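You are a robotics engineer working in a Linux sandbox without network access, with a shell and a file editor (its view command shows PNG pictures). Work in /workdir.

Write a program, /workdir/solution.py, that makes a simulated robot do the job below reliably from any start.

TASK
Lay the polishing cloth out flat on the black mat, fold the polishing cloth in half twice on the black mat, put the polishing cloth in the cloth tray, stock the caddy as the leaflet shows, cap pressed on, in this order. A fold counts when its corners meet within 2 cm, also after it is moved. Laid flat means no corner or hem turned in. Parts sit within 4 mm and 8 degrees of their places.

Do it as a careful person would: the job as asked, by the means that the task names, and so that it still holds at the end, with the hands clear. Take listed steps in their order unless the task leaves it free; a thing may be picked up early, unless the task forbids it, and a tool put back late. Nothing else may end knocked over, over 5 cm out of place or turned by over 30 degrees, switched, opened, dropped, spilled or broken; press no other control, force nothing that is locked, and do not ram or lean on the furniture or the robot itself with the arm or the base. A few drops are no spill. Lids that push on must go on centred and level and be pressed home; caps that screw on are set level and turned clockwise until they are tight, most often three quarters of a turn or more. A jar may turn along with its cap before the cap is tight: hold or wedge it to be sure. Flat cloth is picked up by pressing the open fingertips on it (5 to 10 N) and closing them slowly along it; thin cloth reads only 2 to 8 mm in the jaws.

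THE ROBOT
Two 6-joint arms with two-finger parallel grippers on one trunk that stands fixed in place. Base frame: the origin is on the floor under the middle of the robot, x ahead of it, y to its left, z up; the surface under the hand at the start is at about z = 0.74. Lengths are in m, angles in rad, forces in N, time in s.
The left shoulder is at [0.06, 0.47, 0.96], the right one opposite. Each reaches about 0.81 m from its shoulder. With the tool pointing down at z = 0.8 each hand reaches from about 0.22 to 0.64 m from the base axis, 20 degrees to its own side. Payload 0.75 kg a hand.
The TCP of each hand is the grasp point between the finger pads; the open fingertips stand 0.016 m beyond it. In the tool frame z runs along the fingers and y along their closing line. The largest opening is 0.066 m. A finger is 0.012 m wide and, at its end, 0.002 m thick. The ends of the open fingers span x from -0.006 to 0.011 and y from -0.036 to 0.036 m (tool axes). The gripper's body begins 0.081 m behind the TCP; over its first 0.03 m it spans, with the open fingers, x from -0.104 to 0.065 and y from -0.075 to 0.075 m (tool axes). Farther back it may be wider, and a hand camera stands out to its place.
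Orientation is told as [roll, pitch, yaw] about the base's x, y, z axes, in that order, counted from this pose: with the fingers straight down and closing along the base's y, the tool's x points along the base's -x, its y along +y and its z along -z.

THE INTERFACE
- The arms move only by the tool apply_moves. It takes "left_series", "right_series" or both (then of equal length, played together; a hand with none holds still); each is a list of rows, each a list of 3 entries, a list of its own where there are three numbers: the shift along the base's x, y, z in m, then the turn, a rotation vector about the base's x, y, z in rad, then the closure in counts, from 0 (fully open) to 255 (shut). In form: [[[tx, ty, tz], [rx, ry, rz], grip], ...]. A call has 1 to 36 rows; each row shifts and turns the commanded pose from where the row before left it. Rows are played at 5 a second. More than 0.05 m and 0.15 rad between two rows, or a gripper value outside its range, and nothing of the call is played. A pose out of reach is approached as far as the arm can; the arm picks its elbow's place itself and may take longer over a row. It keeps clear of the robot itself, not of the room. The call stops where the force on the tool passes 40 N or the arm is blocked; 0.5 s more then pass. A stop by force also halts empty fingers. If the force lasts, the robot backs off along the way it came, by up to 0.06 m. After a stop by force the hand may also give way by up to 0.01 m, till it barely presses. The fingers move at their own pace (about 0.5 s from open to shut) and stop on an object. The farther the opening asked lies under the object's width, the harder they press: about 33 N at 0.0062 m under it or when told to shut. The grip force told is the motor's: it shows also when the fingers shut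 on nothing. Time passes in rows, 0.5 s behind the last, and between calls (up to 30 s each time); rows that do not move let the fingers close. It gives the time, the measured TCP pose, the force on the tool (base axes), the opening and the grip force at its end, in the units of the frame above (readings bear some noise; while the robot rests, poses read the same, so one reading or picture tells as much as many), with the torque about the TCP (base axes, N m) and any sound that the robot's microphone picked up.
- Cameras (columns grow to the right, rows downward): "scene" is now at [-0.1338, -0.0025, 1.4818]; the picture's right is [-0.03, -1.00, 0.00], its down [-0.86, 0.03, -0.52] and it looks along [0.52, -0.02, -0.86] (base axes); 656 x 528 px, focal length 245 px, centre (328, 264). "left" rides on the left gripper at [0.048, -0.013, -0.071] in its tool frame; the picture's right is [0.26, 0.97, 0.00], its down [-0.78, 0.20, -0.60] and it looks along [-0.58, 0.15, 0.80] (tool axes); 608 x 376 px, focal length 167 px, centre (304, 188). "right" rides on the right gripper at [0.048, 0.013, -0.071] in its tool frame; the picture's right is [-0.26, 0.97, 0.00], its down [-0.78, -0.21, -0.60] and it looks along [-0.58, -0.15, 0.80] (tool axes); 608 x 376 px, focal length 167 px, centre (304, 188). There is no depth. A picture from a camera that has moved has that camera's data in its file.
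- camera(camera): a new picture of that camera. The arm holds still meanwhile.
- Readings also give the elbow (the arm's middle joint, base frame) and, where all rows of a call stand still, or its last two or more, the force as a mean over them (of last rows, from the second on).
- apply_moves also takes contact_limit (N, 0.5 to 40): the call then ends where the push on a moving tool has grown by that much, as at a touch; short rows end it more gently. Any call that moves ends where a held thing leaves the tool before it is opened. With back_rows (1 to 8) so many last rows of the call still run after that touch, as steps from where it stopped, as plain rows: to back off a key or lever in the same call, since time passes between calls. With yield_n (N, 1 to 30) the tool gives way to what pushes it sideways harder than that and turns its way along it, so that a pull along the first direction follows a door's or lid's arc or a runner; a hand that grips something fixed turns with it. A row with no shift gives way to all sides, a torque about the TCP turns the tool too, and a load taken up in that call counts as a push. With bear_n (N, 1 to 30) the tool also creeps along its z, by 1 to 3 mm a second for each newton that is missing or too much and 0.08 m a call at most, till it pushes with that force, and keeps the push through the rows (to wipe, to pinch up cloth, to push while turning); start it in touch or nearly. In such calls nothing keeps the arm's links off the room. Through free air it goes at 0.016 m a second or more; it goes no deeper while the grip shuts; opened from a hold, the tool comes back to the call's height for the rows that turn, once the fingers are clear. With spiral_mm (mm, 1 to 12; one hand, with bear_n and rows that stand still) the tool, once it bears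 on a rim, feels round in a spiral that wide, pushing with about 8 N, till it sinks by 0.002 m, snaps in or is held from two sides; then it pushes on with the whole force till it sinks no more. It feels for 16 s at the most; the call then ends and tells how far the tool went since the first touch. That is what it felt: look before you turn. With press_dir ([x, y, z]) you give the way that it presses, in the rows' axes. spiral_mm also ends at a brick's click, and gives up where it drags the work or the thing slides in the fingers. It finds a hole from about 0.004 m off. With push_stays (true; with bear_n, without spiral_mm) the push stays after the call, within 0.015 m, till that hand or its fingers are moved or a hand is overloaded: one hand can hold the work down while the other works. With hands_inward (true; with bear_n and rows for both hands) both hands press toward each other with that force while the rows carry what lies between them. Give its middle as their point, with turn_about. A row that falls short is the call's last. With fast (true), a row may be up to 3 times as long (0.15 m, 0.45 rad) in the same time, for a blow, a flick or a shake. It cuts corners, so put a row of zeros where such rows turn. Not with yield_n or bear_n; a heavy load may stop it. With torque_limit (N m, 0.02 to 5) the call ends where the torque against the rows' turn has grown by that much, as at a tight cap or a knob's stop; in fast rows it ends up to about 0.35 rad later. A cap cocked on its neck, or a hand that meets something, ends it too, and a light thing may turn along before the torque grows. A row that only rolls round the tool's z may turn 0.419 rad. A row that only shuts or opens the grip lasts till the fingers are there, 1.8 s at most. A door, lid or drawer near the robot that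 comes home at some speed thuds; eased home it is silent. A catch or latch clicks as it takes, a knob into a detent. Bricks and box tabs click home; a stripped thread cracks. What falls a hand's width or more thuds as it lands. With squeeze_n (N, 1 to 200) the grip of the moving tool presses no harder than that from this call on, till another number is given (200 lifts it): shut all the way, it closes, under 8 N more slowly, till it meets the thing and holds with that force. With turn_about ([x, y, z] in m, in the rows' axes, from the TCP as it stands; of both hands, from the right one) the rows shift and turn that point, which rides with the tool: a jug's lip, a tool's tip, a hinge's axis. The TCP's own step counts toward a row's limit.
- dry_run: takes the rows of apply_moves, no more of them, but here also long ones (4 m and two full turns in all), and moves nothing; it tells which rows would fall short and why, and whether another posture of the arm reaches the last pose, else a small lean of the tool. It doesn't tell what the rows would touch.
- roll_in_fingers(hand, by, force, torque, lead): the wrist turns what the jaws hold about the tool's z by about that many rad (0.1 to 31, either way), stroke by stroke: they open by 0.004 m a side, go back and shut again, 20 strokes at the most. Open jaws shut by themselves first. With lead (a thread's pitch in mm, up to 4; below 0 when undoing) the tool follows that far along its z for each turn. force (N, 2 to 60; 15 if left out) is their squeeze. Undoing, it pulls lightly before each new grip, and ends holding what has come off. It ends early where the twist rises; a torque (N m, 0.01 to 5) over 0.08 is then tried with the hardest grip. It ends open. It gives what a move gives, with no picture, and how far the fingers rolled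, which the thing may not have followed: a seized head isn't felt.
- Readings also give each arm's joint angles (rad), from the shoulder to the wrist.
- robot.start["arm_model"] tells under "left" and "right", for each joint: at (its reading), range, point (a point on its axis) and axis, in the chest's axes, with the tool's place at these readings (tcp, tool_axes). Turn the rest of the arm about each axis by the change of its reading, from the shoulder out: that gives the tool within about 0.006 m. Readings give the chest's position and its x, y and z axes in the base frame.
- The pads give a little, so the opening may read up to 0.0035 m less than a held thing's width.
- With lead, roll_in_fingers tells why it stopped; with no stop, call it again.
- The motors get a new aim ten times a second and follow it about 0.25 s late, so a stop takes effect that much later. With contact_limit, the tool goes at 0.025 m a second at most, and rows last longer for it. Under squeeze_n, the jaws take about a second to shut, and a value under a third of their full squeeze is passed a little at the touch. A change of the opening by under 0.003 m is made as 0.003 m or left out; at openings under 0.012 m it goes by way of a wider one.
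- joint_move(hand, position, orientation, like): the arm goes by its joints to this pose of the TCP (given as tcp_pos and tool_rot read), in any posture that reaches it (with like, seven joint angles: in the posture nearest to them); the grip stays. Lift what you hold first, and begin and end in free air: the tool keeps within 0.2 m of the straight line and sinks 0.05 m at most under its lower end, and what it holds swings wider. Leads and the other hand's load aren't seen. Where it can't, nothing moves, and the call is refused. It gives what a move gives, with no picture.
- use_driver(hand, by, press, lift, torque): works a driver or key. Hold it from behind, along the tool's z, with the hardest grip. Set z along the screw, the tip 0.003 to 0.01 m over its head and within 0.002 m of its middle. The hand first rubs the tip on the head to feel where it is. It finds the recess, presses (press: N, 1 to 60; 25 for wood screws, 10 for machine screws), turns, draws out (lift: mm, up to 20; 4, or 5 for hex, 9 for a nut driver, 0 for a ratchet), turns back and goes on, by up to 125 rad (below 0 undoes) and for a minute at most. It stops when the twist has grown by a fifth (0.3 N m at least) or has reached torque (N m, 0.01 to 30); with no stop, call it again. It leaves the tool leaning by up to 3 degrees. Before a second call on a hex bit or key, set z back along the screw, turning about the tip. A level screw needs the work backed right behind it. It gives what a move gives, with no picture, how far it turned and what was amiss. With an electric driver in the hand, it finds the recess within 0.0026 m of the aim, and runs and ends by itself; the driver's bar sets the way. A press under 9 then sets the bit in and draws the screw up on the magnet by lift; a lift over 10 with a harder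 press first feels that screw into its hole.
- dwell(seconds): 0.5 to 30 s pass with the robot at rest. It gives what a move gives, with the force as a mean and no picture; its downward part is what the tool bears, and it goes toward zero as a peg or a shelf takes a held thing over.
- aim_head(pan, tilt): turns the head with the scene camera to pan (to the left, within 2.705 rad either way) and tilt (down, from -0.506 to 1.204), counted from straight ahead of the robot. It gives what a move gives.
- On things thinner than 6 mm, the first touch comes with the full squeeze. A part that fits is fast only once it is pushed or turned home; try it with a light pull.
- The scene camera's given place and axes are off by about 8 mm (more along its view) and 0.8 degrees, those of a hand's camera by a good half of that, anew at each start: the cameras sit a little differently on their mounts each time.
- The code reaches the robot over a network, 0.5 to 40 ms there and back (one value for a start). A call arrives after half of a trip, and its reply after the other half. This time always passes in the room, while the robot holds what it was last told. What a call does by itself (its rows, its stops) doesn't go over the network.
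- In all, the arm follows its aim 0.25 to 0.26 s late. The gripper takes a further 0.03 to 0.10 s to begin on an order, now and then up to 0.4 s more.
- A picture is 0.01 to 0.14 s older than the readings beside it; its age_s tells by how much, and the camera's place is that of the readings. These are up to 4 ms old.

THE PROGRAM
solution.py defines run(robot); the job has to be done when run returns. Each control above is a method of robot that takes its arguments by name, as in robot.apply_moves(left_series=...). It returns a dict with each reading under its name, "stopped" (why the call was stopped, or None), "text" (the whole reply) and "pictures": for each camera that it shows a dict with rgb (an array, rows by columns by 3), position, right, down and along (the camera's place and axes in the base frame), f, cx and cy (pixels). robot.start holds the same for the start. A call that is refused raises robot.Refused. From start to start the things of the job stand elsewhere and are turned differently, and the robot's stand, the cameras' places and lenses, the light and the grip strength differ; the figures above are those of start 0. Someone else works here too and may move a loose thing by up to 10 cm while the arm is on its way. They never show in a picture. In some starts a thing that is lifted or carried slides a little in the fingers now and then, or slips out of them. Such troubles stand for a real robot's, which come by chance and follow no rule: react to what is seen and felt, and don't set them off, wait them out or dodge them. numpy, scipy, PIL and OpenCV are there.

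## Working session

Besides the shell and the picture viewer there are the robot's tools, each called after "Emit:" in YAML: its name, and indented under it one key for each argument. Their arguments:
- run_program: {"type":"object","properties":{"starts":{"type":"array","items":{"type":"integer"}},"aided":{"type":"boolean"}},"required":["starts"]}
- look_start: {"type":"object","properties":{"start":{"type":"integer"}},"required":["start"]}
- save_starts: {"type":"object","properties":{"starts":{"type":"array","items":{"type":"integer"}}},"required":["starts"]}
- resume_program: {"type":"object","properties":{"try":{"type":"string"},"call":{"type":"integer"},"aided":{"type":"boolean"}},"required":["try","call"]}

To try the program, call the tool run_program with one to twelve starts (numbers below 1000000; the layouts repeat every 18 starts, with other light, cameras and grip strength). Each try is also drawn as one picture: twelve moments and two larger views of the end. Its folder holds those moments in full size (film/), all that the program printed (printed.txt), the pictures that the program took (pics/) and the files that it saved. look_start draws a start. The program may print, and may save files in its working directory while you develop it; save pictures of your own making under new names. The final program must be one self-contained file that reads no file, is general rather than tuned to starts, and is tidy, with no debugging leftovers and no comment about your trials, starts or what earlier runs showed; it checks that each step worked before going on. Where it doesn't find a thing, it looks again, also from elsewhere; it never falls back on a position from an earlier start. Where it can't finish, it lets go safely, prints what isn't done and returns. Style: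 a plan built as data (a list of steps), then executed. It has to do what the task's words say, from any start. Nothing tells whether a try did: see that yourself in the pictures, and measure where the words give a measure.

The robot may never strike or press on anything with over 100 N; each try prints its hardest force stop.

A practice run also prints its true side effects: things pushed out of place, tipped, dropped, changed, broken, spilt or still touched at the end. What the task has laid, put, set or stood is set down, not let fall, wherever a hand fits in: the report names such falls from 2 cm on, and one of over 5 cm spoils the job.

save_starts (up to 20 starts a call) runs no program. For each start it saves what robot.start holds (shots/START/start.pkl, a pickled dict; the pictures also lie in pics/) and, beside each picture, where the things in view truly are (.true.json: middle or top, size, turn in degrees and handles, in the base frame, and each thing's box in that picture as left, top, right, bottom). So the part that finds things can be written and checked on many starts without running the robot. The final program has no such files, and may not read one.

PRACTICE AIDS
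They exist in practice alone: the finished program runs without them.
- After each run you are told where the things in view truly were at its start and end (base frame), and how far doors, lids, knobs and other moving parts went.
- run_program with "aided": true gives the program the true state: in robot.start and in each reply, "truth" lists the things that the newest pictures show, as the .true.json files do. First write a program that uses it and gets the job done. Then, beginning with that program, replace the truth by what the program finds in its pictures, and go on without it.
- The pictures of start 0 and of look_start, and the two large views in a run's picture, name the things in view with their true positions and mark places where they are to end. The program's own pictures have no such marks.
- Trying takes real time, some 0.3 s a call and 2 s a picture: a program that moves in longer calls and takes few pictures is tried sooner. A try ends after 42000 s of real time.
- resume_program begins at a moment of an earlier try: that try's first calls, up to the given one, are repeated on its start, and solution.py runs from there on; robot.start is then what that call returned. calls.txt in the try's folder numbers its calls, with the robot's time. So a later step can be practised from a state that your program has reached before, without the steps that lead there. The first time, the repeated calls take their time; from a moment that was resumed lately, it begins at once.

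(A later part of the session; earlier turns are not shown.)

```bash
cd /workdir; ls; ls dev dev/src; wc -l dev/src/*.py
```

```text
dev
pics
runs
shots
solution.py
start0
v
dev:
build.py
c1.py
c10.py
c11.py
c12.py
c13.py
c2.py
c3.py
c4.py
c5.py
c6.py
c7.py
c8.py
c9.py
c9b.py
cl.py
cz.py
dbg.py
hs.py
lib.py
mh.py
mix.py
old
p1.py
p2.py
p3.py
p4.py
p5.py
p6.py
poses.pkl
sheet.py
src
st.py
t1.py
t2.py
t3.py
t4.py
t5.py
t6.py
vw.py
x1.py
x10.py
x11.py
x12.py
x13.py
x14.py
x15.py
x16.py
x17.py
x18.py
x19.py
x2.py
x20.py
x21.py
x22.py
x23.py
x24.py
x25.py
x26.py
x27.py
x28.py
x29.py
x3.py
x30.py
x31.py
x32.py
x33.py
x34.py
x35.py
x36.py
x37.py
x38.py
x4.py
x5.py
x6.py
x7.py
x8.py
x9.py
xc.py
xh.py
y1.py
y2.py
yc.py
zl.py
zoom.py

dev/src:
00_base.py
10_arm.py
20_calib.py
25_survey.py
30_see.py
40_cloth.py
45_fold.py
50_things.py
55_plan.py
60_stock.py
   82 dev/src/00_base.py
  325 dev/src/10_arm.py
  206 dev/src/20_calib.py
   94 dev/src/25_survey.py
  145 dev/src/30_see.py
  245 dev/src/40_cloth.py
  165 dev/src/45_fold.py
  265 dev/src/50_things.py
  131 dev/src/55_plan.py
  276 dev/src/60_stock.py
 1934 total
```

```bash
cd /workdir; cat dev/src/00_base.py dev/src/10_arm.py
```

```text
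"""Fold the polishing cloth, put it in its tray and stock the cleaning caddy."""
import itertools
from dataclasses import dataclass
from operator import itemgetter

import cv2
import numpy as np
from scipy import ndimage
from scipy.optimize import least_squares
from scipy.spatial.transform import Rotation

TABLE = 0.74
MAT_TOP = TABLE + 0.002
MAT_SIDE = 0.42
UP = np.array([0.0, 0.0, 1.0])
HANDS = ("left", "right")
first_item = itemgetter(0)


class Failed(Exception):
    """A step that did not work."""


# ---------------------------------------------------------------- geometry

def rot_z(a):
    c, s = np.cos(a), np.sin(a)
    return np.array([[c, -s, 0.0], [s, c, 0.0], [0.0, 0.0, 1.0]])


def rot_y(a):
    c, s = np.cos(a), np.sin(a)
    return np.array([[c, 0.0, s], [0.0, 1.0, 0.0], [-s, 0.0, c]])


def turn(vector):
    return cv2.Rodrigues(np.asarray(vector, float))[0]


def turn_vector(matrix):
    return Rotation.from_matrix(matrix).as_rotvec()


def unit(v):
    v = np.asarray(v, float)
    return v / max(np.linalg.norm(v), 1e-12)


def wrap(a):
    return (a + np.pi) % (2 * np.pi) - np.pi


def bearing(v):
    return np.arctan2(v[1], v[0])


def heading(a):
    return np.array([np.cos(a), np.sin(a), 0.0])


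def quarters(yaw):
    """The four ways of a square turned by `yaw`: back, right, ahead, left."""
    return np.array([heading(yaw + k * np.pi / 2) for k in (2, 3, 0, 1)])


def at_height(p, z):
    return np.array([p[0], p[1], z])


def apart(a, b):
    """Level distance of two places."""
    return float(np.hypot(a[0] - b[0], a[1] - b[1]))


FINGERS_DOWN = np.diag([-1.0, 1.0, -1.0])


def tool_axes(yaw, lean=0.0):
    """Fingers closing level, across the way `yaw`, and leaning that way by `lean`."""
    return rot_z(yaw) @ rot_y(-lean) @ FINGERS_DOWN


# ---------------------------------------------------------------- arms

UPPER_ARM = np.array([0.05955, 0.0, 0.3])
FOREARM = 0.3
HAND_LENGTH = 0.1997
JOINT_LOW = np.array([-3.0, -1.75, 0.36, -3.0, -1.75, -2.98])
JOINT_HIGH = np.array([3.0, 1.19, 3.04, 3.0, 2.12, 2.98])
JOINT_PLAY = np.array([2.0, 8.5, 6.0, 1.0, 2.0, 3.5]) * 1e-3
JOINT_STIFFNESS = np.array([90.0, 205.0, 265.0, 45.0, 105.0, 20.0])
ARM_ERROR_SPREAD = np.r_[[0.008] * 3, [0.006] * 2, 0.015, 0.008, 0.008, [0.04] * 3,
                         [0.006] * 3, [0.006] * 3]
NO_ERROR = np.zeros(len(ARM_ERROR_SPREAD))
OPENING = 0.066
FINGERTIP = np.array([0.0035, 0.0, 0.016])
# The hand as balls in the tool's frame: x, y, z, radius. A finger's y counts from its pad.
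FINGER_BALLS = np.array([[0.003, 0.001, 0.011, 0.005], [0.003, 0.004, -0.002, 0.007],
                         [0.002, 0.008, -0.020, 0.011], [0.0, 0.013, -0.042, 0.018],
                         [0.0, 0.016, -0.066, 0.022]])
HAND_BALLS = np.array([[0.0, 0.048, -0.100, 0.030], [0.0, -0.048, -0.100, 0.030],
                       [0.0, 0.0, -0.105, 0.038], [0.052, 0.0, -0.078, 0.022],
                       [-0.050, 0.0, -0.135, 0.030], [-0.095, 0.012, -0.125, 0.032],
                       [-0.095, -0.012, -0.125, 0.032], [0.0, 0.0, -0.150, 0.040]])


def read_axes(angles):
    return Rotation.from_euler("xyz", angles).as_matrix() @ FINGERS_DOWN


def picture_axes(picture):
    u, _, v = np.linalg.svd(np.stack([picture["right"], picture["down"], picture["along"]], 1))
    return u @ v


class Arm:
    """Kinematics of one arm. `error` holds the shoulder's shift and tilt, the joints'
    offsets and the shift and turn of the camera's mount."""

    def __init__(self, name, start):
        self.name = name
        self.side = 1 if name == "left" else -1
        self.shoulder = np.add(start["chest position"], start["arm_model"][name]["point"][1])
        self.error = NO_ERROR
        self.lead = np.zeros(6)
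        self.push = np.zeros(6)
        self.grip = 0
        self.read(start)
        picture = start["pictures"][name]
        place, axes = self.forward(self.joints, NO_ERROR)
        self.mount = axes.T @ (picture["position"] - place), axes.T @ picture_axes(picture)

    def read(self, reply):
        q, s = reply[self.name + "_joint angles"], -self.side
        self.joints = self.refine(np.array([s * q[0], q[1], q[3], s * q[4], q[5], s * q[6]]),
                                  reply[self.name + "_tcp_pos"],
                                  read_axes(reply[self.name + "_tool_rot"]))
        self.width = reply[self.name + "_width"]
        self.force = np.array(reply[self.name + "_contact_force"])

    def refine(self, joints, place, axes):
        """Coarse joint readings, sharpened by the pose read with them."""
        def miss(q):
            p, r = self.forward(q, NO_ERROR)
            return np.r_[p - place, 0.2 * turn_vector(r @ axes.T)]
        now = miss(joints)
        slope = np.stack([(miss(joints + d) - now) / 1e-5 for d in 1e-5 * np.eye(6)], 1)
        return joints - np.linalg.solve(slope.T @ slope + 1e-3 * np.eye(6), slope.T @ now)

    def chain(self, joints, error=None):
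        """Elbow, wrist and the tool's axes."""
        e = self.error if error is None else error
        q = joints + e[5:11]
        waist = turn([e[3], e[4], 0.0]) @ rot_z(q[0])
        elbow = self.shoulder + e[:3] + waist @ rot_y(q[1]) @ UPPER_ARM
        forearm = waist @ rot_y(q[1] + q[2])
        axes = forearm @ rot_z(q[3]) @ rot_y(q[4]) @ rot_z(q[5])
        return elbow, elbow + FOREARM * forearm[:, 2], axes

    def forward(self, joints, error=None):
        _, wrist, axes = self.chain(joints, error)
        return wrist + HAND_LENGTH * axes[:, 2], axes

    def camera_pose(self, joints, error=None):
        e = self.error if error is None else error
        place, axes = self.forward(joints, e)
        return place + axes @ (self.mount[0] + e[11:14]), axes @ turn(e[14:17]) @ self.mount[1]

    def inverse(self, place, axes, near=None):
        """Joint readings for a true pose, the wrist unrolled or else nearest to `near`."""
        e = self.error
        base = turn([e[3], e[4], 0.0])
        wrist = base.T @ (place - HAND_LENGTH * axes[:, 2] - self.shoulder - e[:3])
        upper, span = np.linalg.norm(UPPER_ARM), np.linalg.norm(wrist)
        cosine = (span ** 2 - upper ** 2 - FOREARM ** 2) / (2 * upper * FOREARM)
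        if abs(cosine) >= 1:
            return None
        bend, crook = np.arccos(cosine), np.arctan2(UPPER_ARM[0], UPPER_ARM[2])
        waist = bearing(wrist)
        lift = (np.arctan2(np.hypot(wrist[0], wrist[1]), wrist[2]) - crook
                - np.arctan2(FOREARM * np.sin(bend), upper + FOREARM * cosine))
        m = (base @ rot_z(waist) @ rot_y(lift + bend + crook)).T @ axes
        roll, pitch = np.arctan2(m[1, 2], m[0, 2]), np.arccos(np.clip(m[2, 2], -1, 1))
        options = []
        for r, p in ((roll, pitch), (wrap(roll + np.pi), -pitch)):
            rest = (rot_z(r) @ rot_y(p)).T @ m
            options.append(np.array([waist, lift, bend + crook, r, p, bearing(rest[:, 0])]) - e[5:11])
        best = min(options, key=lambda q: abs(q[3] - (0.0 if near is None else near[3])))
        return best if (best > JOINT_LOW).all() and (best < JOINT_HIGH).all() else None

    @property
    def pose(self):
        return self.forward(self.joints)

    @property
    def place(self):
        return self.pose[0]

    @property
    def tip(self):
        place, axes = self.pose
        return place + axes @ FINGERTIP

    def give(self, force, offset):
        """How far the soft joints give when the tool's point `offset` pushes with `force`."""
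        poses = [self.forward(self.joints + d) for d in np.r_[np.zeros((1, 6)), 1e-5 * np.eye(6)]]
        points = np.array([place + axes @ offset for place, axes in poses])
        return (points[1:] - points[0]) @ force / 1e-5 / JOINT_STIFFNESS

    def balls(self, joints, width):
        """Middles and radii of balls that fill the fingers, the hand and the forearm."""
        elbow, wrist, axes = self.chain(joints)
        finger = FINGER_BALLS + [0.0, width / 2, 0.0, 0.0]
        hand = np.r_[finger, finger * [1, -1, 1, 1], HAND_BALLS]
        middles = wrist + (hand[:, :3] + [0.0, 0.0, HAND_LENGTH]) @ axes.T
        return np.r_[middles, np.linspace(wrist, elbow, 6)], np.r_[hand[:, 3], [0.05] * 6]

    def outward(self, place):
        return bearing(np.asarray(place)[:2] - self.shoulder[:2])

    def strain(self, pose):
        """Grows as a pose nears full stretch, a straight wrist or a joint's end."""
        q = self.inverse(*pose)
        if q is None or q[2] < 0.42:
            return np.inf
        return (4 * max(0.0, 0.75 - q[2]) + 4 * max(0.0, 0.4 - q[4]) + 0.2 * abs(q[3])
                + max(0.0, abs(q[5]) - 2.2))

    def within_reach(self, point, axes, offset=FINGERTIP):
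        """The pose with the tool's point `offset` at `point`, leaning outward if it has to."""
        hinge = np.cross(heading(self.outward(point)), UP)
        for elbow, lean in itertools.product((0.55, 0.4), np.arange(0.0, 1.0, 0.03)):
            leaning = turn(lean * hinge) @ axes
            joints = self.inverse(point - leaning @ offset, leaning)
            if joints is not None and joints[2] > elbow:
                return point - leaning @ offset, leaning
        raise Failed(f"a place is out of the {self.name} arm's reach")


def gap_between(a, b):
    """The least gap of two sets of balls."""
    return float((np.linalg.norm(a[0][:, None] - b[0], axis=2) - a[1][:, None] - b[1]).min())


def closure(width):
    return int(round(np.clip(255 * (1 - width / OPENING), 0, 255)))


def blend(a, b, share):
    return a[0] + share * (b[0] - a[0]), turn(share * turn_vector(b[1] @ a[1].T)) @ a[1]


def steps_between(a, b, pace):
    """Rows needed from one pose to the next at `pace` metres a row."""
    spin = np.linalg.norm(turn_vector(b[1] @ a[1].T))
    return max(np.linalg.norm(b[0] - a[0]) / pace, spin / min(0.11, 6 * pace))


class Rig:
    """The robot, moved in true poses."""

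    def __init__(self, robot):
        self.robot = robot
        self.arms = {name: Arm(name, robot.start) for name in HANDS}
        self.left, self.right = self.arms["left"], self.arms["right"]
        self.scene_error = np.zeros(6)

    def call(self, control, **arguments):
        try:
            reply = getattr(self.robot, control)(**arguments)
        except self.robot.Refused as refusal:
            raise Failed(f"the robot refused a move ({refusal})") from None
        for arm in self.arms.values():
            arm.read(reply)
            if reply["stopped"]:
                arm.push, arm.lead = np.zeros(6), np.zeros(6)
        return reply

    def rows(self, arm, path):
        """Rows along a joint path, led by the joints' friction."""
        rows, before = [], arm.joints
        aim = arm.forward(before + arm.lead, NO_ERROR)
        for joints in path:
            arm.lead = np.clip(arm.lead + 8 * (joints - before), -JOINT_PLAY, JOINT_PLAY)
            place, axes = arm.forward(joints + arm.lead, NO_ERROR)
            shift, spin = place - aim[0], turn_vector(axes @ aim[1].T)
            share = min(1.0, 0.0495 / (np.linalg.norm(shift) + 1e-9),
                        0.148 / (np.linalg.norm(spin) + 1e-9))
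            rows.append([(share * shift).tolist(), (share * spin).tolist(), arm.grip])
            aim, before = (aim[0] + share * shift, turn(share * spin) @ aim[1]), joints
        return rows

    def play(self, paths, **options):
        """Runs joint paths of equal length; tells why they were stopped, if they were."""
        series = {arm.name + "_series": self.rows(arm, path) for arm, path in paths.items()}
        for first in range(0, len(next(iter(series.values()))), 36):
            part = {name: rows[first:first + 36] for name, rows in series.items()}
            stopped = self.call("apply_moves", **part, **options)["stopped"]
            if stopped:
                return stopped
        return None

    def follow(self, routes, pace=0.025, **options):
        """Straight lines through each arm's poses, the arms keeping in step."""
        poses = {arm: [arm.pose] + list(route) for arm, route in routes.items()}
        paths = {arm: [arm.joints] for arm in routes}
        for leg in range(len(next(iter(routes.values())))):
            count = max(steps_between(p[leg], p[leg + 1], pace) for p in poses.values())
            count = max(1, int(np.ceil(count - 0.05)))
            for (arm, p), k in itertools.product(poses.items(), range(1, count + 1)):
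                joints = arm.inverse(*blend(p[leg], p[leg + 1], k / count), near=paths[arm][-1])
                if joints is None and k == count:
                    raise Failed(f"a place is out of the {arm.name} arm's reach")
                paths[arm].append(paths[arm][-1] if joints is None else joints)
        return self.play({arm: path[1:] for arm, path in paths.items()}, **options)

    def settle(self, goals, within=0.001, tries=4):
        """Corrects what the soft joints have left undone."""
        for _ in range(tries):
            off = {arm: [goal] for arm, goal in goals.items()
                   if steps_between(arm.pose, goal, within) > 1}
            if not off or self.follow(off):
                break

    def swing(self, goals, pace=0.04):
        """Goes by the joints, through free air."""
        ends = {arm: arm.inverse(*goal) for arm, goal in goals.items()}
        if any(end is None for end in ends.values()):
            raise Failed("a place is out of reach")
        plain = {arm: end for arm, end in ends.items() if min(arm.joints[4], end[4]) > 0.12}
        count = 1
        for arm, end in plain.items():
            poses = [arm.forward(q) for q in np.linspace(arm.joints, end, 9)]
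            longest = max(steps_between(a, b, pace) for a, b in zip(poses, poses[1:]))
            count = max(count, int(np.ceil(8 * longest)))
        if plain and self.play({arm: np.linspace(arm.joints, end, count + 1)[1:] for arm, end in plain.items()}):
            raise Failed("a hand was stopped on its way")
        for arm, end in ends.items():
            if arm not in plain or np.abs(arm.joints - end).max() > 0.3:
                self.take_posture(arm, end)

    def take_posture(self, arm, joints):
        place, axes = arm.forward(joints, NO_ERROR)
        q, s, before = joints.tolist(), -arm.side, arm.joints
        self.call("joint_move", hand=arm.name, position=place.tolist(),
                  orientation=Rotation.from_matrix(axes @ FINGERS_DOWN).as_euler("xyz").tolist(),
                  like=[s * q[0], q[1], 0.0, q[2], s * q[3], q[4], s * q[5]])
        arm.lead = JOINT_PLAY * np.sign(joints - before)
        if np.linalg.norm(arm.place - arm.forward(joints)[0]) > 0.04:
            raise Failed(f"the {arm.name} arm did not arrive")

    def stand(self, closures, **options):
        """Rows that only work the fingers."""
        series = {}
        for arm, values in closures.items():
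            series[arm.name + "_series"] = [[[0, 0, 0], [0, 0, 0], int(v)] for v in values]
            arm.grip = int(values[-1])
        return self.call("apply_moves", **series, **options)

    def bear(self, forces, offset=FINGERTIP):
        """Aims the joints so far beyond where they are that the tools push straight, without drift."""
        series = {}
        for arm, force in forces.items():
            push = arm.give(force, offset)
            old, new = (arm.forward(arm.joints + q, NO_ERROR) for q in (arm.push, push))
            count = int(np.ceil(steps_between(old, new, 0.006))) + 1
            row = [((new[0] - old[0]) / count).tolist(), (turn_vector(new[1] @ old[1].T) / count).tolist(), arm.grip]
            series[arm], arm.push = [row] * count, push
        length = max(map(len, series.values())) + 2
        return self.call("apply_moves", **{
            arm.name + "_series": rows + [[[0, 0, 0], [0, 0, 0], arm.grip]] * (length - len(rows))
            for arm, rows in series.items()})["stopped"]

    def press(self, arms, force, offset=FINGERTIP):
        """Comes down from just above a surface till each tool bears on it with about `force`."""
        asked = dict.fromkeys(arms, 0.0)
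        missing = dict.fromkeys(arms, force + 2.0)
        for _ in range(6):
            asked = {arm: asked[arm] + missing[arm] for arm in missing}
            if self.bear({arm: -value * UP for arm, value in asked.items()}, offset):
                raise Failed("a hand struck something")
            missing = {arm: force - arm.force[2] for arm in asked if abs(force - arm.force[2]) > 0.2 * force}
            if not missing:
                break

    def ease(self, arms):
        self.bear({arm: np.zeros(3) for arm in arms})

    def nudge(self, shifts, closures=None, rows=2):
        """Shifts the commanded poses, whatever the hands touch, while the fingers go to `closures`."""
        series = {}
        for arm, shift in shifts.items():
            last = arm.grip if closures is None else closures
            grips, arm.grip = np.linspace(arm.grip, last, rows + 1)[1:], last
            series[arm.name + "_series"] = [[(shift / rows).tolist(), [0, 0, 0], int(g)] for g in grips]
        return self.call("apply_moves", **series)["stopped"]

    def open_to(self, arms, width):
        self.stand({arm: [closure(width)] * 2 for arm in arms})

    def look(self, arm=None):
        """A picture from a hand's camera, or else from the head's."""
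        name = arm.name if arm else "scene"
        picture = self.robot.camera(camera=name)["pictures"][name]
        return View(self, arm, picture)
```

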